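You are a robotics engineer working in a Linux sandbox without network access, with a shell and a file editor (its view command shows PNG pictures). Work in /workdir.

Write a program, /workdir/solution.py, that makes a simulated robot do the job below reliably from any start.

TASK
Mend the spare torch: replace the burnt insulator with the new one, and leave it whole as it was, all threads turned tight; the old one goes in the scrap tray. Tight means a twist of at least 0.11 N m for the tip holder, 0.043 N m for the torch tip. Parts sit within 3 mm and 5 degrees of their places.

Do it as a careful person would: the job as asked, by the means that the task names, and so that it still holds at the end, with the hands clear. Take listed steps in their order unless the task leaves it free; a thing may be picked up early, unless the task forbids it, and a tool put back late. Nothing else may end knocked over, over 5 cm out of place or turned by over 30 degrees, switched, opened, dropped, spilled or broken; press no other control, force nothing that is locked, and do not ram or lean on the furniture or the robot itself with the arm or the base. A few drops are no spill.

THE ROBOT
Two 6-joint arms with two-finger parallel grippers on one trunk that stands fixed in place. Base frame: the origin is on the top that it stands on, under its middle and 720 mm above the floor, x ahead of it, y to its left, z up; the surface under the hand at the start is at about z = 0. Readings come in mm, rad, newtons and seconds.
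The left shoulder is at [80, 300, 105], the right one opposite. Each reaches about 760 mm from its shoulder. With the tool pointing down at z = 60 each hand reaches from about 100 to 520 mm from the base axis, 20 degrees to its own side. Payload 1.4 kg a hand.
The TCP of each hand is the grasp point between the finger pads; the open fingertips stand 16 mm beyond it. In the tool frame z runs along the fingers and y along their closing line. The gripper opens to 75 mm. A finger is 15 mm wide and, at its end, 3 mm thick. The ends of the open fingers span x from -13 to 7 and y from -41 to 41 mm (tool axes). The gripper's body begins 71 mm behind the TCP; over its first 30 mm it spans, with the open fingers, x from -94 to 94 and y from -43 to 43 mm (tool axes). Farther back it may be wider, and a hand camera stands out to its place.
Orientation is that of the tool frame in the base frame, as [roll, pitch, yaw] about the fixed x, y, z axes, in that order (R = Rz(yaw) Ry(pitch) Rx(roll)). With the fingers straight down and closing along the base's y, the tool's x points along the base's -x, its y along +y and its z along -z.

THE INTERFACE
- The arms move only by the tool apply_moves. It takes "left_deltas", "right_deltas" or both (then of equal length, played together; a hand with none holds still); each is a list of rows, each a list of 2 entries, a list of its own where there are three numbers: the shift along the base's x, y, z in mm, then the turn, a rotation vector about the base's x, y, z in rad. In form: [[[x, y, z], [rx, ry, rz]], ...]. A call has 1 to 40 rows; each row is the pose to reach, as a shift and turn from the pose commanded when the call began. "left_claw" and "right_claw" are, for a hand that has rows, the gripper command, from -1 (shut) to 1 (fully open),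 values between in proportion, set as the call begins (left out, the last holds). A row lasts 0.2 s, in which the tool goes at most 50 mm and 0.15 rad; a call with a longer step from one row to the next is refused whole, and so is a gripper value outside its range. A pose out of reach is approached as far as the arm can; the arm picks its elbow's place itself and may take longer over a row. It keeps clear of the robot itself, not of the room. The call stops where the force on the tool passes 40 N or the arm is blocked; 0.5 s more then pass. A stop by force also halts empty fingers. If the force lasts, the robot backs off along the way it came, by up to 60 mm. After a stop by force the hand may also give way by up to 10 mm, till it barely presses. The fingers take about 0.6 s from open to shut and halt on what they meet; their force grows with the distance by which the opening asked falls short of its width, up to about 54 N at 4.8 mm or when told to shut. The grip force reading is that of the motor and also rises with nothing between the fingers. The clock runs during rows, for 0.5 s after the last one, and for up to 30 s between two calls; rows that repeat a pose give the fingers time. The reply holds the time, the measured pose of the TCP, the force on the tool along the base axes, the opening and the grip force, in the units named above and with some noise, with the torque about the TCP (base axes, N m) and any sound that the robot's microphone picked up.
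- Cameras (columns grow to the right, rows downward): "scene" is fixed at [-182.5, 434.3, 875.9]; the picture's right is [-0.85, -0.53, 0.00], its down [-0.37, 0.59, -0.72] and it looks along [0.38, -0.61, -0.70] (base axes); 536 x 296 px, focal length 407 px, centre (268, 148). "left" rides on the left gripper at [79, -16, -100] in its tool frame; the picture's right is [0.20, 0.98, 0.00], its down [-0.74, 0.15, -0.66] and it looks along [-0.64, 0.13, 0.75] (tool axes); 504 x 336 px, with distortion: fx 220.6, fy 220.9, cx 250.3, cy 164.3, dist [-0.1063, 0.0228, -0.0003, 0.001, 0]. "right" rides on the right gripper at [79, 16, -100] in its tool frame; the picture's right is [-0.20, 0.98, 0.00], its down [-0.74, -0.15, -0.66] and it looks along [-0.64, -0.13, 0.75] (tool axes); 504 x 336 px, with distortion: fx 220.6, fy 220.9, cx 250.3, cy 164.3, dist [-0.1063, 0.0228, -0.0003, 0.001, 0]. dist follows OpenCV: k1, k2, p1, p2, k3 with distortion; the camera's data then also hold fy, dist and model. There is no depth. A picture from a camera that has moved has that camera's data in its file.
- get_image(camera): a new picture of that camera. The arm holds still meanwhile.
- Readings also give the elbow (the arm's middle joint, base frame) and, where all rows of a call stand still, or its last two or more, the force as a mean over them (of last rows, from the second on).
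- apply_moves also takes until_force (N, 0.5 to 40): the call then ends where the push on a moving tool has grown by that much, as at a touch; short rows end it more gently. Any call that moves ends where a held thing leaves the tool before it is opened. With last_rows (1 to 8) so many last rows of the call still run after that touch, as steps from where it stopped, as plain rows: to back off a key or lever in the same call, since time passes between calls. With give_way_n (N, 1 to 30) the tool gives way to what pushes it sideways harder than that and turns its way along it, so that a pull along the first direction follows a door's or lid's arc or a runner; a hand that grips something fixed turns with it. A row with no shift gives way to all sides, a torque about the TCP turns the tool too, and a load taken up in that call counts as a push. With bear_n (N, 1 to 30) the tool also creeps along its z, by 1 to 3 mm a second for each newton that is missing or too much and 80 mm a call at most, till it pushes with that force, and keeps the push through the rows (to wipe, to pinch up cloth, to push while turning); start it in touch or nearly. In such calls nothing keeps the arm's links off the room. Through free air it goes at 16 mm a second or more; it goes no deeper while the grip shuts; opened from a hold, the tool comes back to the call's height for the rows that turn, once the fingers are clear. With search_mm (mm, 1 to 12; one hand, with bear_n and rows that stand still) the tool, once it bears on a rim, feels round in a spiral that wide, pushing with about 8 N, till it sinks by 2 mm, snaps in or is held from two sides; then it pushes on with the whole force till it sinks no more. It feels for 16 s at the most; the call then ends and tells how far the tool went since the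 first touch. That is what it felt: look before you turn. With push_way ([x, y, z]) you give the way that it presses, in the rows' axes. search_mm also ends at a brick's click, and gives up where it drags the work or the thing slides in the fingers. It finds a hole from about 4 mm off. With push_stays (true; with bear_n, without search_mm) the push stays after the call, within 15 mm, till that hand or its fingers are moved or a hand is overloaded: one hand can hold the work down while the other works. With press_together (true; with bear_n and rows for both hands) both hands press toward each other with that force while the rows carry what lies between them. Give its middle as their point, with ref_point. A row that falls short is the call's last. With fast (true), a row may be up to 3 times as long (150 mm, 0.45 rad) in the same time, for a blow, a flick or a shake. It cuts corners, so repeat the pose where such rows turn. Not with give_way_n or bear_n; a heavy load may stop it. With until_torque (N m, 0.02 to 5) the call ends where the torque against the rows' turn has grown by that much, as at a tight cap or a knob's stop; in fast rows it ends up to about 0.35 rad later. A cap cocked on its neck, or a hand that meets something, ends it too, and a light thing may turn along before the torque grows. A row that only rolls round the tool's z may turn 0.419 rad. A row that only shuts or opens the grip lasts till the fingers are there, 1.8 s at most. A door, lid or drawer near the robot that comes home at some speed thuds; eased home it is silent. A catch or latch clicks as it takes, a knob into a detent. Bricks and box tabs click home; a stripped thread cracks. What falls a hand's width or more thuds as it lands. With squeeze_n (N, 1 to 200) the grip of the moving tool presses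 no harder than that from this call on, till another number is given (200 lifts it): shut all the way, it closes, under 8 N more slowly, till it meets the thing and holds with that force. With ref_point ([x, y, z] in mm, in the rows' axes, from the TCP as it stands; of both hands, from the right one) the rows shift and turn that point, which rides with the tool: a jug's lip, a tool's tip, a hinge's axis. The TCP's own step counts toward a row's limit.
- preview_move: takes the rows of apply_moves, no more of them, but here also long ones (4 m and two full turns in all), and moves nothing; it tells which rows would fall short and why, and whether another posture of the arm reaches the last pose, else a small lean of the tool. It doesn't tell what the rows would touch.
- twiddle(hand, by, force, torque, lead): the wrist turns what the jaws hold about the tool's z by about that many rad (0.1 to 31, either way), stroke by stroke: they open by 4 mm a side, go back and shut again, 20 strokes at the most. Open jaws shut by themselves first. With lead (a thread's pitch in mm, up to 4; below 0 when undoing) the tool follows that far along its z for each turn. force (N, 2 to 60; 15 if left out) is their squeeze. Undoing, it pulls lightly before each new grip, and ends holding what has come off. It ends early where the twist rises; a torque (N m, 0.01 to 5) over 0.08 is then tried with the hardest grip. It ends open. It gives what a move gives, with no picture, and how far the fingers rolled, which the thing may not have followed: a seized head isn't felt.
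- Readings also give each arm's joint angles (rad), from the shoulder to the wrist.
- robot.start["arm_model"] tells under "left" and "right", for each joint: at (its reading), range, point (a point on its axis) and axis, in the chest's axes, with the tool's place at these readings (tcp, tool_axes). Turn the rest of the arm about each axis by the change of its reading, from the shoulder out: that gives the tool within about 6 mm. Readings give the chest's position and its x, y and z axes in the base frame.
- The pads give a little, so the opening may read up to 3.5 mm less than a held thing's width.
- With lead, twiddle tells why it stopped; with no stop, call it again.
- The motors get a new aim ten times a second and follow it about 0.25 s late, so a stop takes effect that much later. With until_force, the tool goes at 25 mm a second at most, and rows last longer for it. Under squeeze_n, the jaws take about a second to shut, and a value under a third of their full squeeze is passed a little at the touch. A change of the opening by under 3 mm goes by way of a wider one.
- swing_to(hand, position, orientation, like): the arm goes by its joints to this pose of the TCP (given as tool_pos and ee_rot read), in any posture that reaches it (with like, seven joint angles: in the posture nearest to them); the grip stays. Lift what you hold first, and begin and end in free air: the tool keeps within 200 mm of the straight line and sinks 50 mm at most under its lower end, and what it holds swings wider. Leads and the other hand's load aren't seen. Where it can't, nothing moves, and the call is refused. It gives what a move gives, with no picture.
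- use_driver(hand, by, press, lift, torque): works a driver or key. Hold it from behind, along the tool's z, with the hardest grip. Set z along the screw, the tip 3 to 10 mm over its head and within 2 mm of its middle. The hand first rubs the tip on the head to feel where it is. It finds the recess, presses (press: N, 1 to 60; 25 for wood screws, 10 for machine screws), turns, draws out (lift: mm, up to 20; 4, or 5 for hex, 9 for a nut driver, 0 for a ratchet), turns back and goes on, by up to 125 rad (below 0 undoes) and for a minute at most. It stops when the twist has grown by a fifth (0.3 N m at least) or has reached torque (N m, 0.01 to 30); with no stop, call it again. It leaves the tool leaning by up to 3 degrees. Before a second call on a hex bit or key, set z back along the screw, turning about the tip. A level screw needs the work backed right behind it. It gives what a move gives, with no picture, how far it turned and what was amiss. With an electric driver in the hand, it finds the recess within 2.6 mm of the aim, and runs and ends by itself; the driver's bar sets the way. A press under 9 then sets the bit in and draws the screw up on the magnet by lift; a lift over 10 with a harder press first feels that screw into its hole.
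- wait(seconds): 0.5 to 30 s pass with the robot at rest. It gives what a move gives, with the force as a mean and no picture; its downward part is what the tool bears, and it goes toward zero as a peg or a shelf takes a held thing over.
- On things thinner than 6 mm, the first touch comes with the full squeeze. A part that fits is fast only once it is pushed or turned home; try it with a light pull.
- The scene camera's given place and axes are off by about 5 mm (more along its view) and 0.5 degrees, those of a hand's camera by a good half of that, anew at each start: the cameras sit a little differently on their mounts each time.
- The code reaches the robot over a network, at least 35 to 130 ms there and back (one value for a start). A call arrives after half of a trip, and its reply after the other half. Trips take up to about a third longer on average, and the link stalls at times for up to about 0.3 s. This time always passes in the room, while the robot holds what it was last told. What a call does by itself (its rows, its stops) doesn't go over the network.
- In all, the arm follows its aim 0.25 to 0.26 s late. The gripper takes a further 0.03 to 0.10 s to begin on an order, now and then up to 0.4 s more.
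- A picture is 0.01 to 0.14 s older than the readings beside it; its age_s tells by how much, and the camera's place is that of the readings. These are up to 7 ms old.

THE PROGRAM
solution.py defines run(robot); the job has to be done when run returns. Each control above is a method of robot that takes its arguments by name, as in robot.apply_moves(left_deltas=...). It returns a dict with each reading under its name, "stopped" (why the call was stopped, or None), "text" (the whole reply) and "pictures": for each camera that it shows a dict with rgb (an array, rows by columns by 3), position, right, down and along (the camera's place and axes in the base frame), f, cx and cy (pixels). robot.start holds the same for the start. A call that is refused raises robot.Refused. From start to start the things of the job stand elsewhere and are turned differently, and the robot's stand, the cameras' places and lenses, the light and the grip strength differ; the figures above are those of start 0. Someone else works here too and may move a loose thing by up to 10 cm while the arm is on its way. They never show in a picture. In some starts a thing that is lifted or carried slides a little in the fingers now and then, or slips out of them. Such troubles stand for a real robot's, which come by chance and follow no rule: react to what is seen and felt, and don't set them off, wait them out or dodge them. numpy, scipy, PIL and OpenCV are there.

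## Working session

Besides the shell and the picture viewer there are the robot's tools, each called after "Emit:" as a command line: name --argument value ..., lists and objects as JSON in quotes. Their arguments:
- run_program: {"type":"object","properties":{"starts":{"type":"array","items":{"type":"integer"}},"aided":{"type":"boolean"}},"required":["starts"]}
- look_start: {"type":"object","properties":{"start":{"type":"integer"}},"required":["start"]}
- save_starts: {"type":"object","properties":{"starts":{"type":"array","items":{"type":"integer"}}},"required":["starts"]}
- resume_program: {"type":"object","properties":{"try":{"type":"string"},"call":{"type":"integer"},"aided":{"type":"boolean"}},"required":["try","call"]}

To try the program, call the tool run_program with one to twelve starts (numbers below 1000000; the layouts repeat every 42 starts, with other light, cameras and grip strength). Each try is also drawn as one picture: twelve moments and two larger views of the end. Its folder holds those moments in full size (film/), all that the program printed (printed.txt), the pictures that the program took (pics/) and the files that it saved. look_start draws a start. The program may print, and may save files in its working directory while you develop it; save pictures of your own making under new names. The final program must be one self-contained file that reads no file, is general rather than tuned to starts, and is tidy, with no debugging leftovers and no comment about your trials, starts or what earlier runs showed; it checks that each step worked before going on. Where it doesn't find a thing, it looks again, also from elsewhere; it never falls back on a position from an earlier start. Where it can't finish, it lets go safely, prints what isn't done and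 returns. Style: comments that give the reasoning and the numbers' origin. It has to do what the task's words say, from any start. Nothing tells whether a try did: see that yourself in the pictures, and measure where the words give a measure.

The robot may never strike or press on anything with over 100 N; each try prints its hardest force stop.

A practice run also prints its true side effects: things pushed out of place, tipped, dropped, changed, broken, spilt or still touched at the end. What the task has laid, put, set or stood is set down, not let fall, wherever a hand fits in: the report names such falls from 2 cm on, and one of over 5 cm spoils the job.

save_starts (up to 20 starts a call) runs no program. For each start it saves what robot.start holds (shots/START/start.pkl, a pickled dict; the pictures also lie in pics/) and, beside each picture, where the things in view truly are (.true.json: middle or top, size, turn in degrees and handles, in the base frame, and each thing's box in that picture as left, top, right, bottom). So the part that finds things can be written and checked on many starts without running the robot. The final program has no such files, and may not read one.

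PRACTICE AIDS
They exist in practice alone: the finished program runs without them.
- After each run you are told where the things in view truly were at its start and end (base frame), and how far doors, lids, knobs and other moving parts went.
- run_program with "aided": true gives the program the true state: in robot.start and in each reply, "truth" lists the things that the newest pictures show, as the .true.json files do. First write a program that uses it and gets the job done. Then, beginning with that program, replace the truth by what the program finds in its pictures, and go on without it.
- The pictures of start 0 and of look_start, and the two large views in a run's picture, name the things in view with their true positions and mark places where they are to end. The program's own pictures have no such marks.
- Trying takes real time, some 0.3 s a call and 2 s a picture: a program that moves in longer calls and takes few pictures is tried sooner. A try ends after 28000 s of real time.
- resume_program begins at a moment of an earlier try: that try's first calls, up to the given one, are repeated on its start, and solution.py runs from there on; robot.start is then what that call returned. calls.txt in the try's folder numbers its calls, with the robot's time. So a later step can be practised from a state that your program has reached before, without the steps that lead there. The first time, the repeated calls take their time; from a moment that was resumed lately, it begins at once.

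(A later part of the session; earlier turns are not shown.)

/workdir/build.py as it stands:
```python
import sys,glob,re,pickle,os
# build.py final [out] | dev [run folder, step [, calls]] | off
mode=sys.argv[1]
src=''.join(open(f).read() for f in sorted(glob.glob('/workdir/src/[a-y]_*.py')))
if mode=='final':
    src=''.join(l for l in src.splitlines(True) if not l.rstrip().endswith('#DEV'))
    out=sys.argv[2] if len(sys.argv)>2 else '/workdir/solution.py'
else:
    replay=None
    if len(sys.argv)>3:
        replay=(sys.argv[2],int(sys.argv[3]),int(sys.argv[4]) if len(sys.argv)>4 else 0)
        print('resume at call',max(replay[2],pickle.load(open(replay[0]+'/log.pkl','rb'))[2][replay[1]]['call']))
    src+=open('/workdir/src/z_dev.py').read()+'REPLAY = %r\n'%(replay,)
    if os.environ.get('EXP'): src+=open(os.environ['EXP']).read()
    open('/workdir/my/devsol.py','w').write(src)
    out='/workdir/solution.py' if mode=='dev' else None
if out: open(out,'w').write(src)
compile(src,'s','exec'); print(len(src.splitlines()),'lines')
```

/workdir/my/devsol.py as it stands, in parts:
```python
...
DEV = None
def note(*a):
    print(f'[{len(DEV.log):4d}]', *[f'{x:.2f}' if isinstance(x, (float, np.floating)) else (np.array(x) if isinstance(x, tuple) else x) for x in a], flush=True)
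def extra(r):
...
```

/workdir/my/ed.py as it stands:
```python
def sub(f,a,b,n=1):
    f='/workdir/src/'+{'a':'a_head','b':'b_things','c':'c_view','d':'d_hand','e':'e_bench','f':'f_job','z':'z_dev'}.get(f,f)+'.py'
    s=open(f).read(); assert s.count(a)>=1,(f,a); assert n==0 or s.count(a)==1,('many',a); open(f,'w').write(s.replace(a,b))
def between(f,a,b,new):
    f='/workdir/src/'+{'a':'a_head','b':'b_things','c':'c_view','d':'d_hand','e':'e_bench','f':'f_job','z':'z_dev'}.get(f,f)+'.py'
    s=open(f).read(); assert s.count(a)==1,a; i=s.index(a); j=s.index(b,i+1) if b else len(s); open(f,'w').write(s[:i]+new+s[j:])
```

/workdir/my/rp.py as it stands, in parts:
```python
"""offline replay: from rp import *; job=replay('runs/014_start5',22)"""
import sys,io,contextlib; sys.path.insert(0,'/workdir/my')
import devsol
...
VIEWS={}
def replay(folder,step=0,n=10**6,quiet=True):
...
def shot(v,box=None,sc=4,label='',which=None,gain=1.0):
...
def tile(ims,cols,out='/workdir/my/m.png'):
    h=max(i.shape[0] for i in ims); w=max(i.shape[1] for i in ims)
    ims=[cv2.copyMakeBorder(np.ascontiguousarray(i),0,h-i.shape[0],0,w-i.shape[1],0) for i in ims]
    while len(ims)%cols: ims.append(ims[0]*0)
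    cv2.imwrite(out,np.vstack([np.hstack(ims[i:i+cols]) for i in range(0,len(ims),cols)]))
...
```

Emit:
run_program --starts '[82,50,49,64,48,43]' --aided true

```text
start 82: the simulator could not run this start; take another

start 50: the program ran to its end; ended at 410 s after 189 calls; force stops 0; side effects: none; picture: runs/027_start50/film.png
truly, at the start (base frame, mm): new insulator middle [275.0, -81.0, 6.0], turned -69.0 degrees; torch nozzle middle [215.0, -105.0, 94.0], turned -90.0 degrees; scrap tray top [196.0, 59.0, 4.0], turned 53.0 degrees; leaflet middle [464.0, -162.0, 133.0], turned -76.0 degrees; scrap tray middle [196.0, 59.0, 14.0], turned 53.0 degrees
truly, at the end (base frame, mm): new insulator middle [275.0, -81.0, 6.0], turned -69.0 degrees; gas diffuser middle [232.0, -386.0, 9.0], turned -176.0 degrees; tip holder middle [111.0, -91.0, 11.0], turned -135.0 degrees; torch tip middle [111.0, -91.0, 31.0], turned -135.0 degrees; torch nozzle middle [276.0, -276.0, 44.0], turned 171.0 degrees; scrap tray middle [196.0, 59.0, 14.0], turned 53.0 degrees; leaflet middle [464.0, -162.0, 133.0], turned -76.0 degrees
der [111.0, -91.0, 11.0]; torch tip [111.0, -91.0, 31.0]; torch nozzle [276.0, -276.0, 44.0]; burnt insulator [201.0, 62.0, 10.0]; scrap tray [196.0, 59.0, 14.0]
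[ 175]   seen [-1.06  1.13 -0.23  0.28  0.35  0.13] 0.99 181 at [  -3.58 -183.56  190.  ]
         truth new insulator [275.0, -81.0, 6.0]; gas diffuser [232.0, -386.0, 9.0]; tip holder [111.0, -91.0, 11.0]; torch tip [111.0, -91.0, 31.0]; torch nozzle [276.0, -276.0, 44.0]; burnt insulator [201.0, 62.0, 10.0]; scrap tray [196.0, 59.0, 14.0]
[ 177]   seen [ 0.74 -1.12  0.23 -0.57 -0.46 -0.1 ] 0.98 243 at [ -29.14 -101.62  190.48]
         truth new insulator [275.0, -81.0, 6.0]; gas diffuser [232.0, -386.0, 9.0]; tip holder [111.0, -91.0, 11.0]; torch tip [111.0, -91.0, 31.0]; torch nozzle [276.0, -276.0, 44.0]; burnt insulator [201.0, 62.0, 10.0]; scrap tray [196.0, 59.0, 14.0]
[ 179]   seen [ 1.84 -0.54 -0.17 -0.27 -0.21 -0.09] 0.95 184 at [-133.32  -37.95  188.99]
         truth new insulator [275.0, -81.0, 6.0]; tip holder [111.0, -91.0, 11.0]; torch tip [111.0, -91.0, 31.0]; torch nozzle [276.0, -276.0, 44.0]; burnt insulator [201.0, 62.0, 10.0]; scrap tray [196.0, 59.0, 14.0]
[ 181]   seen [-2.02  0.11  0.06  0.08  0.58  0.39] 0.99 204 at [-94.34 -47.12 190.68]
[ 181] plan new insulator ('right', np.float64(-1.6), 'lean', np.float64(-0.5), 'swing', np.float64(-0.52))
[ 181] TAKE new insulator
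[ 182] travel [54.43 23.99 58.  ] clear 9 at 190.66 128.00 11
         truth new insulator [275.0, -81.0, 6.0]; torch nozzle [276.0, -276.0, 44.0]; burnt insulator [201.0, 62.0, 10.0]; scrap tray [196.0, 59.0, 14.0]
[ 184]   seen [-0.43  0.97 -0.21  0.05 -0.3   0.24] 1.00 212 at [52.31 27.94 57.24]
[ 184]   locate new insulator [59.2  25.37  0.  ] 0.82 105
      go [ 2.3 -3.8  0.8] -> [-0.1 -1.   0.2 -0.3  0.2  0. ]
      go [ -0.1  -1.  -39.5] -> [ 2.2  1.8  0.1  0.5 -0.3  0.1]
      go [2.2 1.8 0.1] -> [ 1.8  1.8  0.1  0.5 -0.6 -0.2]
      go [1.8 1.8 0.1] -> [ 2.   1.6 -0.   0.4 -0.5 -0.2]
         truth new insulator [275.0, -81.0, 6.0]; torch nozzle [276.0, -276.0, 44.0]; scrap tray [196.0, 59.0, 14.0]
[ 189]   seen [ 0.49 -0.27 -0.83 -0.31  0.3  -0.12] 0.91 361 at [53.01 22.3  17.46]
[ 189]   locate new insulator [58.89 24.87  0.  ] 0.39 108
Trouble in fitting the new insulator: the fingers could not be set round the new insulator.
Not done: fitting the new insulator, fitting the gas diffuser, screwing the tip holder tight, making sure that the tip is tight, fitting the nozzle, clearing the hands

start 49: the program ran to its end; ended at 780 s after 392 calls; force stops 0; side effects: none; picture: runs/027_start49/film.png
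truly, at the start (base frame, mm): new insulator middle [171.0, -188.0, 6.0], turned -79.0 degrees; torch nozzle middle [165.0, -105.0, 94.0], turned -90.0 degrees; scrap tray top [231.0, 12.0, 4.0], turned -35.0 degrees; leaflet middle [467.0, -100.0, 133.0], turned -99.0 degrees; scrap tray middle [231.0, 12.0, 14.0], turned -35.0 degrees
truly, at the end (base frame, mm): torch nozzle middle [165.0, -105.0, 94.0], turned -99.0 degrees; burnt insulator middle [230.0, 13.0, 10.0], turned -89.0 degrees; scrap tray top [231.0, 12.0, 4.0], turned -35.0 degrees; leaflet middle [467.0, -100.0, 133.0], turned -99.0 degrees; scrap tray middle [231.0, 12.0, 14.0], turned -35.0 degrees
7 | slid [3.18 3.09 3.61] 0.65 166 opening 28.10
      go [-1.6 -2.  -6.9] -> [-0.8  0.4  1.6  0.4 -0.2 -0.3]
      go [-0.8  0.4  1.6] -> [-0.7 -0.6  0.8  0.2  0.3 -0.2]
         truth new insulator [165.0, -105.0, 68.0]; gas diffuser [165.0, -105.0, 83.0]; tip holder [165.0, -105.0, 103.0]; torch tip [165.0, -105.0, 123.0]; torch nozzle [166.0, -104.0, 184.0]; scrap tray [231.0, 12.0, 14.0]
[ 376]   seen [-0.01 -0.25 -0.78  0.05 -0.19 -0.11] 0.99 264 at [ -0.06  -0.84 174.54]
[ 376]   held nozzle [-0.47  2.71  1.15] 0.95 156 | slid [-0.51  2.87  1.26] 0.94 159 opening 28.10
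[ 376]   off by [-0.72 -0.43  1.59  0.13  0.47 -0.1 ]
      go [ -0.7  -0.4 -22.4] -> [-0.9 -0.4  1.3  0.3  0.  -0.3]
      go [-0.9 -0.4  1.3] -> [ 0.3  0.3  0.4  0.2 -0.1 -0.3]
         truth new insulator [165.0, -105.0, 68.0]; gas diffuser [165.0, -105.0, 83.0]; tip holder [165.0, -105.0, 103.0]; torch nozzle [165.0, -105.0, 161.0]; scrap tray [231.0, 12.0, 14.0]
[ 379]   seen [ 0.43 -0.08 -0.03  0.15 -0.16  0.08] 0.99 292 at [ -0.63  -1.61 151.67]
[ 379]   held nozzle [-0.48  2.75  1.17] 0.96 157 | slid [-0.53  2.92  1.28] 0.96 159 opening 28.10
[ 379]   off by [-0.16  0.32  0.5   0.1   0.06 -0.36]
[ 380]   lowered [ 0.12  0.64 -6.02] [1.6, 2.4, -0.2] [-0.04, -0.02, 0.01]
      go [-0.1 -0.5 -7. ] -> [-0.4 -0.3  0.7 -0.1  0.2 -0.1]
         truth new insulator [165.0, -105.0, 68.0]; gas diffuser [165.0, -105.0, 83.0]; torch nozzle [165.0, -105.0, 139.0]; scrap tray [231.0, 12.0, 14.0]
[ 382]   seen [-0.76 -0.63  0.3  -0.16  0.25  0.09] 0.99 309 at [ -1.15  -1.62 129.74]
[ 382]   held nozzle [-0.58  2.75  1.11] 0.96 156 | slid [-0.33  2.98  1.44] 0.82 161 opening 28.10
[ 382]   off by [ 0.33  0.27  0.43  0.03 -0.02 -0.23]
[ 383]   lowered [-0.66  0.64 -5.74] [0.6, 0.0, -0.4] [-0.03, 0.04, 0.01]
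[ 384]   lowered [-0.57  1.02  3.82] [-0.3, 0.9, 10.1] [0.02, -0.01, 0.01]
[ 385] ['heard: snap']
[ 385]   pressed [-0.66  1.01 48.48] [-1.7, 1.4, 20.8] [-0.15, 0.02, 0.06]
      go [ 0.   0.  81.9] -> [-0.1  1.3 -0.4  0.1 -0.1 -0.1]
         truth new insulator [165.0, -105.0, 68.0]; torch tip [165.0, -105.0, 123.0]; torch nozzle [165.0, -105.0, 94.0] tilt 1; burnt insulator [230.0, 13.0, 10.0]; scrap tray [231.0, 12.0, 14.0]
[ 389]   seen [ 0.56  0.28  0.09  0.24 -0.27 -0.32] 1.00 260 at [ -0.96  -1.34 166.48]
[ 389]   height nozzle [-0.45 -0.72 48.53] 0.79 160
[ 389] STEP 10 clearing the hands cpu 44.82
[ 389] travel [-41.36 -67.57 160.  ] clear 9 at 166.48 160.00 6
The torch is mended.

start 64: the program ran to its end; ended at 747 s after 358 calls; force stops 0; side effects: none; picture: runs/027_start64/film.png
truly, at the start (base frame, mm): new insulator middle [21.0, 114.0, 6.0], turned -56.0 degrees; torch nozzle middle [165.0, -5.0, 94.0], turned -90.0 degrees; scrap tray top [239.0, 154.0, 4.0], turned -84.0 degrees; scrap tray middle [239.0, 154.0, 14.0], turned -84.0 degrees; leaflet middle [481.0, 11.0, 133.0], turned -75.0 degrees
truly, at the end (base frame, mm): new insulator middle [165.0, -5.0, 68.0], turned -121.0 degrees; gas diffuser middle [165.0, -5.0, 83.0], turned -91.0 degrees; tip holder middle [165.0, -5.0, 103.0], turned 50.0 degrees; torch tip middle [165.0, -5.0, 123.0], turned 50.0 degrees; torch nozzle middle [165.0, -5.0, 94.0], turned -91.0 degrees; burnt insulator middle [247.0, 158.0, 10.0], turned -84.0 degrees; scrap tray top [247.0, 152.0, 4.0], turned -84.0 degrees; scrap tray middle [247.0, 152.0, 14.0], turned -84.0 degrees
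  -0.4]
         truth new insulator [165.0, -5.0, 68.0]; gas diffuser [165.0, -5.0, 83.0]; tip holder [165.0, -5.0, 103.0]; torch tip [165.0, -5.0, 123.0]; torch nozzle [167.0, -4.0, 183.0] tilt 1; scrap tray [247.0, 152.0, 14.0]
[ 342]   seen [-0.22 -0.17  0.02 -0.1   0.05 -0.03] 0.99 220 at [ -0.55  -3.91 173.82]
[ 342]   held nozzle [-0.29  0.81 -0.68] 0.60 141 | slid [-1.38  5.28  5.42] 0.40 161 opening 27.80
[ 342]   off by [-0.5   0.77  1.49  0.41 -0.06 -0.34]
      go [ -0.5   0.8 -22.5] -> [-0.5  0.8  1.6  0.5 -0.1 -0.5]
      go [-0.5  0.8  1.6] -> [-0.8  0.6  0.2  0.1  0.  -0.3]
         truth new insulator [165.0, -5.0, 68.0]; gas diffuser [165.0, -5.0, 83.0]; tip holder [165.0, -5.0, 103.0]; torch tip [165.0, -5.0, 123.0]; torch nozzle [167.0, -4.0, 160.0] tilt 1; scrap tray [247.0, 152.0, 14.0]
[ 345]   seen [-0.12  0.21 -0.11  0.12  0.01  0.01] 0.99 239 at [ -0.36  -3.49 151.04]
[ 345]   held nozzle [-0.34  0.86 -0.63] 0.63 141 | slid [-1.17  3.93  3.45] 0.53 160 opening 27.80
[ 345]   off by [-0.72  0.28  0.3   0.06  0.01 -0.36]
[ 346]   lowered [-0.47 -0.62 -6.99] [1.7, 1.4, 0.5] [-0.05, 0.04, 0.03]
      go [ 0.4  0.4 -6. ] -> [-0.   0.5  1.1  0.3 -0.1 -0.4]
         truth new insulator [165.0, -5.0, 68.0]; gas diffuser [165.0, -5.0, 83.0]; tip holder [165.0, -5.0, 103.0]; torch tip [165.0, -5.0, 123.0]; torch nozzle [166.0, -4.0, 137.0] tilt 1; scrap tray [247.0, 152.0, 14.0]
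[ 348]   seen [-0.18 -0.18  0.06 -0.01  0.02  0.07] 0.99 279 at [ -1.25  -3.93 128.34]
[ 348]   held nozzle [-0.58  0.95 -0.72] 0.63 141 | slid [-1.11  3.2   2.19] 0.58 153 opening 27.80
[ 348]   off by [ 0.11  0.52  1.06  0.25 -0.08 -0.42]
[ 349]   lowered [-0.87 -0.58 -6.57] [1.6, 2.6, -1.0] [-0.05, 0.01, 0.06]
[ 350]   lowered [-0.84 -0.66  4.82] [-0.4, 0.5, 9.9] [-0.01, -0.02, 0.03]
[ 351] ['heard: snap']
[ 351]   pressed [-0.82 -0.59 49.46] [-0.2, -1.3, 19.7] [-0.11, -0.04, 0.07]
      go [ 0.   0.  81.5] -> [-0.9  0.9  0.3 -0.4  0.2 -0.2]
         truth new insulator [165.0, -5.0, 68.0]; gas diffuser [165.0, -5.0, 83.0]; tip holder [165.0, -5.0, 103.0]; torch tip [165.0, -5.0, 123.0]; torch nozzle [165.0, -5.0, 94.0] tilt 1; burnt insulator [247.0, 158.0, 10.0]; scrap tray [247.0, 152.0, 14.0]
[ 355]   seen [-0.59  0.77  0.62  0.01  0.07 -0.03] 0.99 213 at [ -1.85  -4.23 166.3 ]
[ 355]   height nozzle [ 0.02  0.1  49.3 ] 0.82 175
[ 355] STEP 10 clearing the hands cpu 30.19
[ 355] travel [ -42.25 -148.93  160.  ] clear 9 at 166.30 160.00 9
The torch is mended.

start 48: the program ran to its end; ended at 425 s after 244 calls; force stops 0; side effects: none; picture: runs/027_start48/film.png
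truly, at the start (base frame, mm): new insulator middle [319.0, 75.0, 6.0], turned -176.0 degrees; torch nozzle middle [215.0, -55.0, 94.0], turned -90.0 degrees; scrap tray top [270.0, 185.0, 4.0], turned -90.0 degrees; scrap tray middle [270.0, 185.0, 14.0], turned -90.0 degrees; leaflet middle [541.0, 43.0, 133.0], turned -71.0 degrees
truly, at the end (base frame, mm): new insulator middle [319.0, 75.0, 6.0], turned -176.0 degrees; gas diffuser middle [215.0, -55.0, 83.0], turned -90.0 degrees; tip holder middle [160.0, -81.0, 9.0], turned 146.0 degrees; torch tip middle [149.0, -97.0, 9.0], turned 146.0 degrees; torch nozzle middle [315.0, -122.0, 44.0], turned -113.0 degrees; burnt insulator middle [215.0, -55.0, 68.0], turned -90.0 degrees; scrap tray top [270.0, 185.0, 4.0], turned -90.0 degrees; scrap tray middle [270.0, 185.0, 14.0], turned -90.0 degrees
51.12  -84.26  188.9 ]
         truth new insulator [319.0, 75.0, 6.0]; gas diffuser [215.0, -55.0, 83.0]; tip holder [160.0, -81.0, 9.0] tilt 90; torch tip [149.0, -97.0, 9.0] tilt 90; torch nozzle [315.0, -122.0, 44.0]; burnt insulator [215.0, -55.0, 68.0]; scrap tray [270.0, 185.0, 14.0]
[ 234]   seen [-1.29 -0.24 -0.04 -0.06  0.42  0.3 ] 0.89 163 at [-111.53  -96.21  189.68]
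         truth new insulator [319.0, 75.0, 6.0]; gas diffuser [215.0, -55.0, 83.0]; tip holder [160.0, -81.0, 9.0] tilt 90; torch tip [149.0, -97.0, 9.0] tilt 90; torch nozzle [315.0, -122.0, 44.0]; burnt insulator [215.0, -55.0, 68.0]; scrap tray [270.0, 185.0, 14.0]
[ 236]   seen [-0.22  0.5   0.41  0.12 -0.04  0.13] 0.89 151 at [ -73.41 -118.97  190.11]
         truth new insulator [319.0, 75.0, 6.0]; gas diffuser [215.0, -55.0, 83.0]; tip holder [160.0, -81.0, 9.0] tilt 90; torch tip [149.0, -97.0, 9.0] tilt 90; torch nozzle [315.0, -122.0, 44.0]; burnt insulator [215.0, -55.0, 68.0]; scrap tray [270.0, 185.0, 14.0]
[ 238]   seen [ 0.06  1.48 -0.42 -0.11 -0.05 -0.1 ] 0.95 163 at [ -40.52 -157.42  190.6 ]
         truth new insulator [319.0, 75.0, 6.0]; gas diffuser [215.0, -55.0, 83.0]; tip holder [160.0, -81.0, 9.0] tilt 90; torch tip [149.0, -97.0, 9.0] tilt 90; torch nozzle [315.0, -122.0, 44.0]; burnt insulator [215.0, -55.0, 68.0]; scrap tray [270.0, 185.0, 14.0]
[ 240]   seen [ 0.37 -1.94  0.57 -0.    0.08  0.03] 0.95 252 at [ -28.85 -189.56  189.61]
         truth new insulator [319.0, 75.0, 6.0]; gas diffuser [215.0, -55.0, 83.0]; tip holder [160.0, -81.0, 9.0] tilt 90; torch tip [149.0, -97.0, 9.0] tilt 90; torch nozzle [315.0, -122.0, 44.0]; burnt insulator [215.0, -55.0, 68.0]; scrap tray [270.0, 185.0, 14.0]
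[ 242]   seen [ 1.22 -0.5  -0.25  0.03 -0.16 -0.37] 0.93 203 at [ -88.02 -108.74  190.37]
         truth new insulator [319.0, 75.0, 6.0]; gas diffuser [215.0, -55.0, 83.0]; tip holder [160.0, -81.0, 9.0] tilt 90; torch tip [149.0, -97.0, 9.0] tilt 90; torch nozzle [315.0, -122.0, 44.0]; burnt insulator [215.0, -55.0, 68.0]; scrap tray [270.0, 185.0, 14.0]
[ 244]   seen [-0.84 -0.03  0.21 -0.02  0.11 -0.04] 0.86 171 at [-154.68  -82.77  190.65]
Trouble in taking the tip holder off: the tip holder was not found.
Not done: taking the tip holder off, taking the gas diffuser off, scrapping the burnt insulator, fitting the new insulator, fitting the gas diffuser, screwing the tip holder tight, making sure that the tip is tight, fitting the nozzle, clearing the hands

start 43: the program ran to its end; ended at 655 s after 322 calls; force stops 0; side effects: none; picture: runs/027_start43/film.png
truly, at the start (base frame, mm): new insulator middle [131.0, -25.0, 6.0], turned 23.0 degrees; torch nozzle middle [215.0, -55.0, 94.0], turned -90.0 degrees; scrap tray top [192.0, 93.0, 4.0], turned -9.0 degrees; leaflet middle [500.0, -84.0, 133.0], turned -105.0 degrees; scrap tray middle [192.0, 93.0, 14.0], turned -9.0 degrees
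truly, at the end (base frame, mm): torch nozzle middle [215.0, -55.0, 94.0], turned -136.0 degrees; burnt insulator middle [194.0, 94.0, 10.0], turned -68.0 degrees; scrap tray top [192.0, 93.0, 4.0], turned -9.0 degrees; scrap tray middle [192.0, 93.0, 14.0], turned -9.0 degrees; leaflet middle [500.0, -84.0, 133.0], turned -105.0 degrees
iffuser [215.0, -55.0, 83.0]; tip holder [215.0, -55.0, 103.0]; torch tip [215.0, -55.0, 123.0]; torch nozzle [216.0, -56.0, 186.0] tilt 1; burnt insulator [194.0, 94.0, 10.0]; scrap tray [192.0, 93.0, 14.0]
[ 303]   seen [-0.34 -0.44  0.08  0.05 -0.01  0.01] 0.99 263 at [ -0.28  -2.75 172.43]
[ 303]   held nozzle [0.64 0.24 0.87] 0.93 109 | slid [0.56 0.46 1.06] 0.90 111 opening 27.70
[ 303]   off by [-0.8   0.92  1.11  0.12  0.   -0.26]
      go [ -0.8   0.9 -22.9] -> [-0.8 -0.1  2.7  0.3 -0.1 -0.1]
      go [-0.8 -0.1  2.7] -> [-1.1  0.3  1.3  0.1  0.   0.1]
         truth new insulator [215.0, -55.0, 68.0]; gas diffuser [215.0, -55.0, 83.0]; tip holder [215.0, -55.0, 103.0]; torch nozzle [216.0, -55.0, 161.0] tilt 1; burnt insulator [194.0, 94.0, 10.0]; scrap tray [192.0, 93.0, 14.0]
[ 306]   seen [-0.06  0.26 -0.11  0.09  0.    0.15] 0.99 291 at [  0.    -1.91 148.1 ]
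[ 306]   held nozzle [0.61 0.19 0.81] 0.92 108 | slid [0.56 0.39 1.01] 0.94 108 opening 27.70
[ 306]   off by [-1.08  0.09  1.4  -0.03  0.04 -0.01]
[ 307]   lowered [-0.16 -0.6  -6.11] [2.3, 1.5, -0.5] [-0.03, 0.01, 0.01]
      go [ 0.   0.5 -6.9] -> [-0.1  0.8  1.8  0.2 -0.1 -0. ]
      go [-0.1  0.8  1.8] -> [-0.6  0.5  1.3  0.1 -0.1 -0. ]
         truth new insulator [215.0, -55.0, 68.0]; gas diffuser [215.0, -55.0, 83.0]; torch nozzle [215.0, -56.0, 140.0] tilt 1; burnt insulator [194.0, 94.0, 10.0]; scrap tray [192.0, 93.0, 14.0]
[ 310]   seen [-0.02 -0.06  0.52  0.06  0.08 -0.08] 0.99 316 at [ -0.55  -2.38 126.72]
[ 310]   held nozzle [0.44 0.16 0.67] 0.91 108 | slid [0.37 0.36 0.85] 0.90 110 opening 27.70
[ 310]   off by [-0.58  0.48  0.73 -0.04 -0.13  0.08]
[ 311]   lowered [-0.58 -1.41  3.97] [1.2, 0.1, 7.7] [0.03, 0.05, 0.02]
[ 313]   lowered [-0.64 -1.18 -5.94] [1.4, 2.0, -0.5] [-0.05, -0.01, 0.02]
[ 314]   lowered [ 0.12 -0.18  3.66] [-0.5, 0.9, 7.7] [-0.02, 0.01, 0.01]
[ 315] ['heard: snap']
[ 315]   pressed [-0.21 -0.2  47.55] [0.4, -0.1, 19.0] [-0.06, 0.08, 0.08]
      go [ 0.   0.  85.5] -> [-1.1 -0.  -2.  -0.1  0.2 -0.5]
         truth new insulator [215.0, -55.0, 68.0]; torch tip [215.0, -55.0, 123.0]; torch nozzle [215.0, -55.0, 94.0]; burnt insulator [194.0, 94.0, 10.0]; scrap tray [192.0, 93.0, 14.0]
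[ 319]   seen [-1.    0.54  0.22  0.07 -0.    0.12] 1.00 245 at [ -0.86  -1.62 168.23]
[ 319]   height nozzle [-0.45 -0.06 48.87] 0.86 160
[ 319] STEP 10 clearing the hands cpu 27.22
[ 319] travel [ -71.76 -121.2   160.  ] clear 9 at 168.23 160.00 9
The torch is mended.
```

```bash
cd /workdir; python - <<'EOF'
import sys; sys.path.insert(0,'my')
from ed import *
sub('z','''def note(*a):
''','''_print = print
def print(*a, **k):
    if DEV is not None and getattr(DEV, '_r', None):
        with open('notes.txt', 'a') as f: _print(*a, file=f)
        if not str(a[0]).startswith(('Trouble', 'Not done', 'The torch', 'Traceback')) and 'heard: thud' not in str(a) and 'SLID' not in str(a): return
    _print(*a, **k)
def note(*a):
''')
EOF
cat > my/pr.sh <<'EOF'
#!/bin/bash
f=runs/$1/notes.txt; [ -f $f ] || f=runs/$1/printed.txt
grep -vE "^ +truth|  seen|  go |plate\?" $f | sed 's/np.float64//g' | cut -c1-${2:-200}
EOF
my/pr.sh 027_start48 170 | head -70
```

```text
[   0] STEP 0 finding the things cpu 0.49
[   6] mount [  81.57   17.72 -100.68] 1.00 111
[  20] tray? [ 73.12 245.83  -3.36] 0.83 96
[  20]   locate new insulator [114.75 125.36   0.  ] 0.69 26
[  20] STEP 1 taking the nozzle off cpu 2.93
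[  20] plan nozzle ('right', (13.8), 'lean', (-0.1), 'swing', (0.0))
[  20] TAKE nozzle
[  21] travel [ -0.59  -0.8  166.  ] clear 9 at 188.51 166.00 11
[  27]   off by [-2.33  0.45  2.39  0.43 -0.72  0.25]
[  31]   off by [-1.35  1.18  0.19  0.22 -0.1   0.28]
[  33]   shut 28.20 42.50
[  34] ['heard: pop']
[  35]   held nozzle [-0.16 -0.32  0.16] 0.91 129 | slid [-0.34  0.01  0.49] 0.85 139 opening 28.20
[  35] park nozzle [ 330. -141.] 15.00 1
[  35] SET DOWN nozzle
[  35] travel [ 97.57 -73.66  69.64] clear 9 at 184.64 184.64 8
[  37]   held nozzle [-0.13 -0.31  0.2 ] 0.63 129 | slid [-2.22  4.86  5.08] 0.34 157 opening 28.20
[  38]   lowered [-1.93 -0.44  1.03] [-0.4, 0.8, 8.6] [-0.02, -0.1, 0.0]
[  42]   locate nozzle [ 94.55 -72.49   3.03] 0.68 164
[  42] STEP 2 taking the tip holder off cpu 4.21
[  42] stroke 180.00 0.13
[  43] travel [  0.   0. 166.] clear 9 at 158.60 166.00 23
[  47]   off by [ 0.53  0.91  0.2   0.2  -0.4   0.  ]
[  47]   height tip holder [ 0.03  0.12 91.24] 0.74 137
[  49]   shut 18.80 40.00
[  50]   turned 18.80 [0.23, -0.36, -0.06] [0.8, -1.7, -11.7] rose 1.38
[  55]   off by [ 1.42 -1.35 -1.68  0.    0.07 -0.31]
[  57]   off by [ 1.6  -0.14 -0.65  0.1  -0.09 -0.21]
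[  57]   height tip holder [-0.2   0.14 92.68] 0.78 139
[  59]   shut 18.50 42.00
[  60]   turned 18.50 [0.18, -0.31, -0.01] [0.5, -1.2, -11.9] rose 1.40
[  65]   off by [-0.17  0.06 -1.06 -0.3   0.3   0.17]
[  65]   height tip holder [-0.27  0.02 93.36] 0.80 137
[  67]   shut 18.50 42.60
[  68]   turned 18.50 [0.36, -0.39, -0.03] [-0.3, -2.5, -11.1] rose 1.49
[  74]   off by [ 0.94 -0.66 -1.19 -0.1   0.18 -0.05]
[  74]   height tip holder [-0.53  0.3  93.35] 0.78 137
[  76]   shut 18.50 41.20
[  77]   turned 16.80 [0.31, -0.47, -0.09] [-0.1, -2.9, -11.6] rose 1.39
[  82]   off by [-0.62  0.01 -0.56  0.01  0.21  0.2 ]
[  82]   height tip holder [-0.13 -0.38 93.83] 0.70 137
[  84]   shut 16.50 39.40
[  85]   turned 16.50 [0.31, -0.37, -0.02] [-0.1, -2.4, -10.5] rose 1.16
[  89]   off by [-0.06 -0.89 -0.22 -0.49  0.57 -0.08]
[  89]   height tip holder [-0.02 -0.36 94.38] 0.74 137
[  91]   shut 16.50 39.30
[  92]   turned 16.80 [0.36, -0.41, -0.01] [0.0, -2.0, -11.5] rose 1.47
[  97]   off by [ 0.44  0.13 -0.02 -0.04  0.09 -0.08]
[  97]   height tip holder [-0.09 -0.2  95.03] 0.73 139
[  99]   shut 16.50 39.40
[ 100]   turned 16.50 [-0.02, -0.06, -0.02] [0.8, -0.1, -2.7] rose 7.57
[ 102]   held tip holder [ 0.64  0.23 -0.18] 0.74 91 | slid [ 8.82  2.7  13.63] 0.53 113 opening 16.50
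[ 102] park tip holder [ 120. -102.] 15.00 1
[ 102] SET DOWN tip holder
[ 102] travel [-111.64  -34.12   59.08] clear 9 at 131.09 129.08 27
[ 103]   STOPPED ['stopped in row 16 (right hand): the held thing left the tool; the commanded pose is now the measured one']
Trouble in taking the tip holder off: the right hand was stopped (stopped in row 16 (right hand): the held thing left the tool; the commanded pose is now the measured one
[ 106] travel [ -91.24 -105.52  160.  ] clear 15 at 132.02 160.00 18
[ 120] travel [-110.71  -95.11  160.  ] clear 15 at 189.87 160.00 3
[ 145] travel [-117.21  -92.4   160.  ] clear 15 at 189.76 160.00 6
[ 150] mount [  77.08  -17.03 -100.62] 0.70 114
Trouble in taking the tip holder off: the tip holder was not found.
[ 177] travel [-117.21  227.99  160.  ] clear 15 at 190.10 160.00 7
[ 191] travel [-110.78  230.66  160.  ] clear 15 at 190.09 160.00 4
[ 216] travel [-117.21  227.99  160.  ] clear 15 at 190.16 160.00 7
[ 219] travel [ -49.32 -319.14  160.  ] clear 15 at 190.10 160.00 4
Trouble in taking the tip holder off: the tip holder was not found.
Not done: taking the tip holder off, taking the gas diffuser off, scrapping the burnt insulator, fitting the new insulator, fitting the gas diffuser, screwing the tip hol
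```

```bash
cd /workdir; my/pr.sh 027_start50 170 | sed -n '/STEP 5/,$p' | head -50; echo; my/pr.sh 027_start64 170 | sed -n '/STEP 4/,/STEP 6/p'; grep -h "Trouble\|SLID\|thud" runs/027_start{49,64,43}/printed.txt
```

```text
[ 130] STEP 5 fitting the new insulator cpu 13.42
[ 130] plan new insulator ('right', (-4.6), 'lean', (-0.5), 'swing', (-0.52))
[ 130] TAKE new insulator
[ 131] travel [58.1 26.  58. ] clear 3 at 112.54 112.54 20
[ 133]   locate new insulator [59.28 25.39  0.  ] 0.85 105
[ 138]   locate new insulator [58.9 24.9  0. ] 0.41 108
Trouble in fitting the new insulator: the fingers could not be set round the new insulator.
[ 142] travel [-46.3  -80.86 160.  ] clear 9 at 128.98 160.00 10
[ 156] plan new insulator ('right', (-4.2), 'lean', (-0.5), 'swing', (-0.39))
[ 156] TAKE new insulator
[ 157] travel [54.85 23.56 58.  ] clear 3 at 189.55 113.00 13
[ 159]   locate new insulator [59.06 25.22  0.  ] 0.86 43
[ 163]   locate new insulator [67.32 25.96  0.  ] 0.07 84
Trouble in fitting the new insulator: the fingers could not be set round the new insulator.
[ 167] travel [-46.21 -80.95 160.  ] clear 3 at 129.37 160.00 11
[ 181] plan new insulator ('right', (-1.6), 'lean', (-0.5), 'swing', (-0.52))
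[ 181] TAKE new insulator
[ 182] travel [54.43 23.99 58.  ] clear 9 at 190.66 128.00 11
[ 184]   locate new insulator [59.2  25.37  0.  ] 0.82 105
[ 189]   locate new insulator [58.89 24.87  0.  ] 0.39 108
Trouble in fitting the new insulator: the fingers could not be set round the new insulator.
Not done: fitting the new insulator, fitting the gas diffuser, screwing the tip holder tight, making sure that the tip is tight, fitting the nozzle, clearing the hands

[ 131] STEP 4 scrapping the burnt insulator cpu 9.97
[ 131] plan burnt insulator ('right', (6.2), 'lean', (-0.2), 'swing', (0.0))
[ 131] TAKE burnt insulator
[ 132] travel [ -0.63  -1.88 128.  ] clear 9 at 114.09 128.00 22
[ 136]   off by [-1.35  0.68  0.34  0.18 -0.34  0.24]
[ 138]   shut 19.80 24.80
[ 140]   held burnt insulator [-0.64 -0.87 -0.2 ] 0.45 87 | slid [-0.47 -1.97 -3.48] 0.52 89 opening 19.80
[ 140] travel [ 76.13 164.18  60.17] clear 9 at 130.17 130.17 19
[ 142]   held burnt insulator [-0.66 -0.84  0.19] 0.29 85 | slid [-4.06  4.67 -4.57] 0.38 89 opening 19.80
[ 142] tray? [ 72.48 160.87   1.14] 0.69 293
[ 142] SET DOWN burnt insulator
[ 143]   lowered [-0.2  -1.8   2.28] [1.8, 4.1, 2.7] [-0.07, 0.01, 0.02]
[ 147]   locate burnt insulator [ 82.3  161.63   8.28] 0.52 110
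[ 147] STEP 5 fitting the new insulator cpu 12.57
[ 147] plan new insulator ('left', (-8.1), 'lean', (-0.0), 'swing', (1.69))
[ 147] TAKE new insulator
[ 147] travel [ -42.25 -148.93  160.  ] clear 15 at 129.00 160.00 23
[ 152] mount [ 78.18 -15.7  -96.  ] 0.77 120
[ 164] travel [-35.57 114.61 140.  ] clear 15 at 189.77 140.00 8
[ 166] travel [-11.86  38.2  140.  ] clear 15 at 136.31 140.00 7
[ 169] travel [-143.31  121.44   58.  ] clear 9 at 188.00 188.00 24
[ 172]   locate new insulator [-142.95  117.14    0.  ] 0.97 108
[ 175]   locate new insulator [-143.58  117.06    0.  ] 0.99 128
[ 175]   off by [-0.58 -0.79  0.07  0.11  0.18 -0.08]
[ 177]   shut 19.50 25.40
[ 179]   held new insulator [0.08 0.14 0.05] 0.86 93 | slid [-0.42  0.93  0.33] 0.82 93 opening 19.50
[ 179] PUT ON new insulator
[ 179] travel [  0.14  -0.44 131.17] clear 9 at 197.17 197.17 24
[ 182]   held new insulator [0.11 0.26 0.19] 0.81 94 | slid [0.13 0.3  0.45] 0.81 94 opening 19.50
[ 184]   held new insulator [0.01 0.37 0.13] 0.83 94 | slid [-0.03  0.48  0.28] 0.83 94 opening 19.50
[ 184]   off by [ 0.22 -0.18  0.06  0.1   0.09 -0.  ]
[ 187]   held new insulator [0.09 0.22 0.52] 0.82 93 | slid [0.2  0.24 1.13] 0.82 93 opening 19.50
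[ 187]   off by [-0.14  0.62  0.32 -0.44 -0.    0.08]
[ 188]   lowered [-0.56 -0.56  3.04] [0.4, -1.7, 5.5] [-0.01, 0.0, 0.0]
[ 190]   lowered [-0.34 -1.39 -5.91] [-0.3, -0.8, 0.9] [0.03, -0.02, 0.02]
[ 191]   lowered [-0.89 -1.74 -2.43] [-0.8, -1.9, 6.8] [0.09, -0.06, 0.02]
[ 195]   height new insulator [-0.32 -0.1  61.15] 0.77 105
[ 195] STEP 6 fitting the gas diffuser cpu 21.24
Trouble in fitting the new insulator: the fingers could not be set round the new insulator.
Trouble in fitting the new insulator: the fingers could not be set round the new insulator.
```

```bash
cd /workdir; sed -n '/\[ 140\]   held/,/STEP 5/p' runs/027_start64/printed.txt | cut -c1-260;  my/pr.sh 027_start49 170 | sed -n '/STEP 5/,/STEP 6/p' | head -40; cat > my/t1.py <<'EOF'
import sys; sys.path.insert(0,'/workdir/my')
from rp import *
job=replay('runs/027_start50',5,164)
ims=[shot(VIEWS[k],(200,90,400,250),3,k) for k in (133,138,159,163)]
tile(ims,2)
EOF
python build.py off; python my/t1.py
```

```text
[ 140]   held burnt insulator [-0.64 -0.87 -0.2 ] 0.45 87 | slid [-0.47 -1.97 -3.48] 0.52 89 opening 19.80
[ 140] travel [ 76.13 164.18  60.17] clear 9 at 130.17 130.17 19
         truth new insulator [21.0, 114.0, 6.0]; torch nozzle [261.0, -77.0, 44.0]; burnt insulator [241.0, 163.0, 42.0]; scrap tray [239.0, 154.0, 14.0]
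[ 142]   seen no plate 0.00 0
[ 142]   held burnt insulator [-0.66 -0.84  0.19] 0.29 85 | slid [-4.06  4.67 -4.57] 0.38 89 opening 19.80
[ 142] tray? [ 72.48 160.87   1.14] 0.69 293
[ 142] SET DOWN burnt insulator
[ 143]   lowered [-0.2  -1.8   2.28] [1.8, 4.1, 2.7] [-0.07, 0.01, 0.02]
      go [ 0.   0.  33.4] -> [-0.2 -0.4 -1.   0.2 -0.1 -0.1]
         truth new insulator [21.0, 114.0, 6.0]; torch nozzle [261.0, -77.0, 44.0]; burnt insulator [247.0, 158.0, 10.0]; scrap tray [247.0, 152.0, 14.0]
[ 147]   seen no plate 0.00 0
[ 147]   locate burnt insulator [ 82.3  161.63   8.28] 0.52 110
[ 147] STEP 5 fitting the new insulator cpu 12.57
[ 131] STEP 5 fitting the new insulator cpu 12.90
[ 131] plan new insulator ('right', (1.9), 'lean', (-0.4), 'swing', (0.78))
[ 131] TAKE new insulator
[ 132] travel [  4.27 -86.8   58.  ] clear 15 at 127.95 127.95 18
[ 134]   locate new insulator [  4.12 -81.8    0.  ] 0.99 115
[ 136]   locate new insulator [  4.32 -81.53   0.  ] 1.00 122
Trouble in fitting the new insulator: the fingers could not be set round the new insulator.
[ 140] travel [ -7.28 -96.06 160.  ] clear 15 at 129.60 160.00 16
[ 154] plan new insulator ('right', (0.7), 'lean', (-0.5), 'swing', (0.78))
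[ 154] TAKE new insulator
[ 155] travel [  3.89 -86.59  58.  ] clear 15 at 191.32 128.00 18
[ 157]   locate new insulator [  4.23 -81.23   0.  ] 1.00 116
[ 161]   locate new insulator [  4.47 -80.7    0.  ] 0.96 117
[ 161]   off by [ 3.94  3.12 -0.19  0.56 -0.8   0.13]
[ 165]   locate new insulator [  4.65 -80.58   0.  ] 0.95 117
[ 165]   off by [ 3.92  3.13 -0.21  0.55 -0.85  0.11]
[ 169]   locate new insulator [  4.35 -79.37   0.  ] 0.95 117
[ 169]   off by [ 3.97  3.4  -0.47  0.46 -0.94  0.28]
[ 173]   locate new insulator [  3.6  -80.92   0.  ] 0.89 118
[ 173]   off by [ 3.69  1.94  0.21  0.81 -1.1   0.42]
[ 177]   locate new insulator [  4.91 -80.02   0.  ] 0.94 117
[ 177]   off by [ 4.02  3.09 -0.2   0.49 -0.54  0.38]
[ 181]   locate new insulator [  4.52 -81.16   0.  ] 0.89 118
Trouble in fitting the new insulator: the fingers could not be set round the new insulator.
[ 185] travel [ -8.64 -94.54 160.  ] clear 15 at 127.13 160.00 17
[ 199] plan new insulator ('right', (0.7), 'lean', (-0.5), 'swing', (0.78))
[ 199] TAKE new insulator
[ 200] travel [  4.71 -84.81  58.  ] clear 15 at 190.29 128.00 18
[ 202]   locate new insulator [  4.2 -81.5   0. ] 0.96 122
[ 205]   locate new insulator [  3.59 -81.18   0.  ] 0.88 120
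[ 205]   off by [-0.01  0.22  0.86  0.06 -0.14 -0.05]
[ 207]   shut 19.70 22.30
[ 209]   held new insulator [-1.    0.84  0.04] 1.00 83 | slid [-1.69  1.81 -0.24] 1.00 85 opening 19.70
[ 209] PUT ON new insulator
[ 209] travel [ -2.79  -4.57 130.04] clear 15 at 137.28 137.28 18
[ 211]   held new insulator [-0.57  0.41  0.38] 0.95 85 | slid [-2.    2.37 -0.03] 0.98 84 opening 19.70
[ 214]   held new insulator [-0.61  0.45  0.29] 0.79 86 | slid [-1.97  2.37  0.23] 0.86 84 opening 19.70
[ 214]   off by [-0.79  1.66  1.59 -0.12  0.6  -0.09]
[ 217]   held new insulator [-0.59  0.43  0.31] 0.76 86 | slid [-2.01  2.41  0.16] 0.89 84 opening 19.70
[ 217]   off by [-1.33  0.32 -0.34 -0.02  0.49 -0.07]
1589 lines
```

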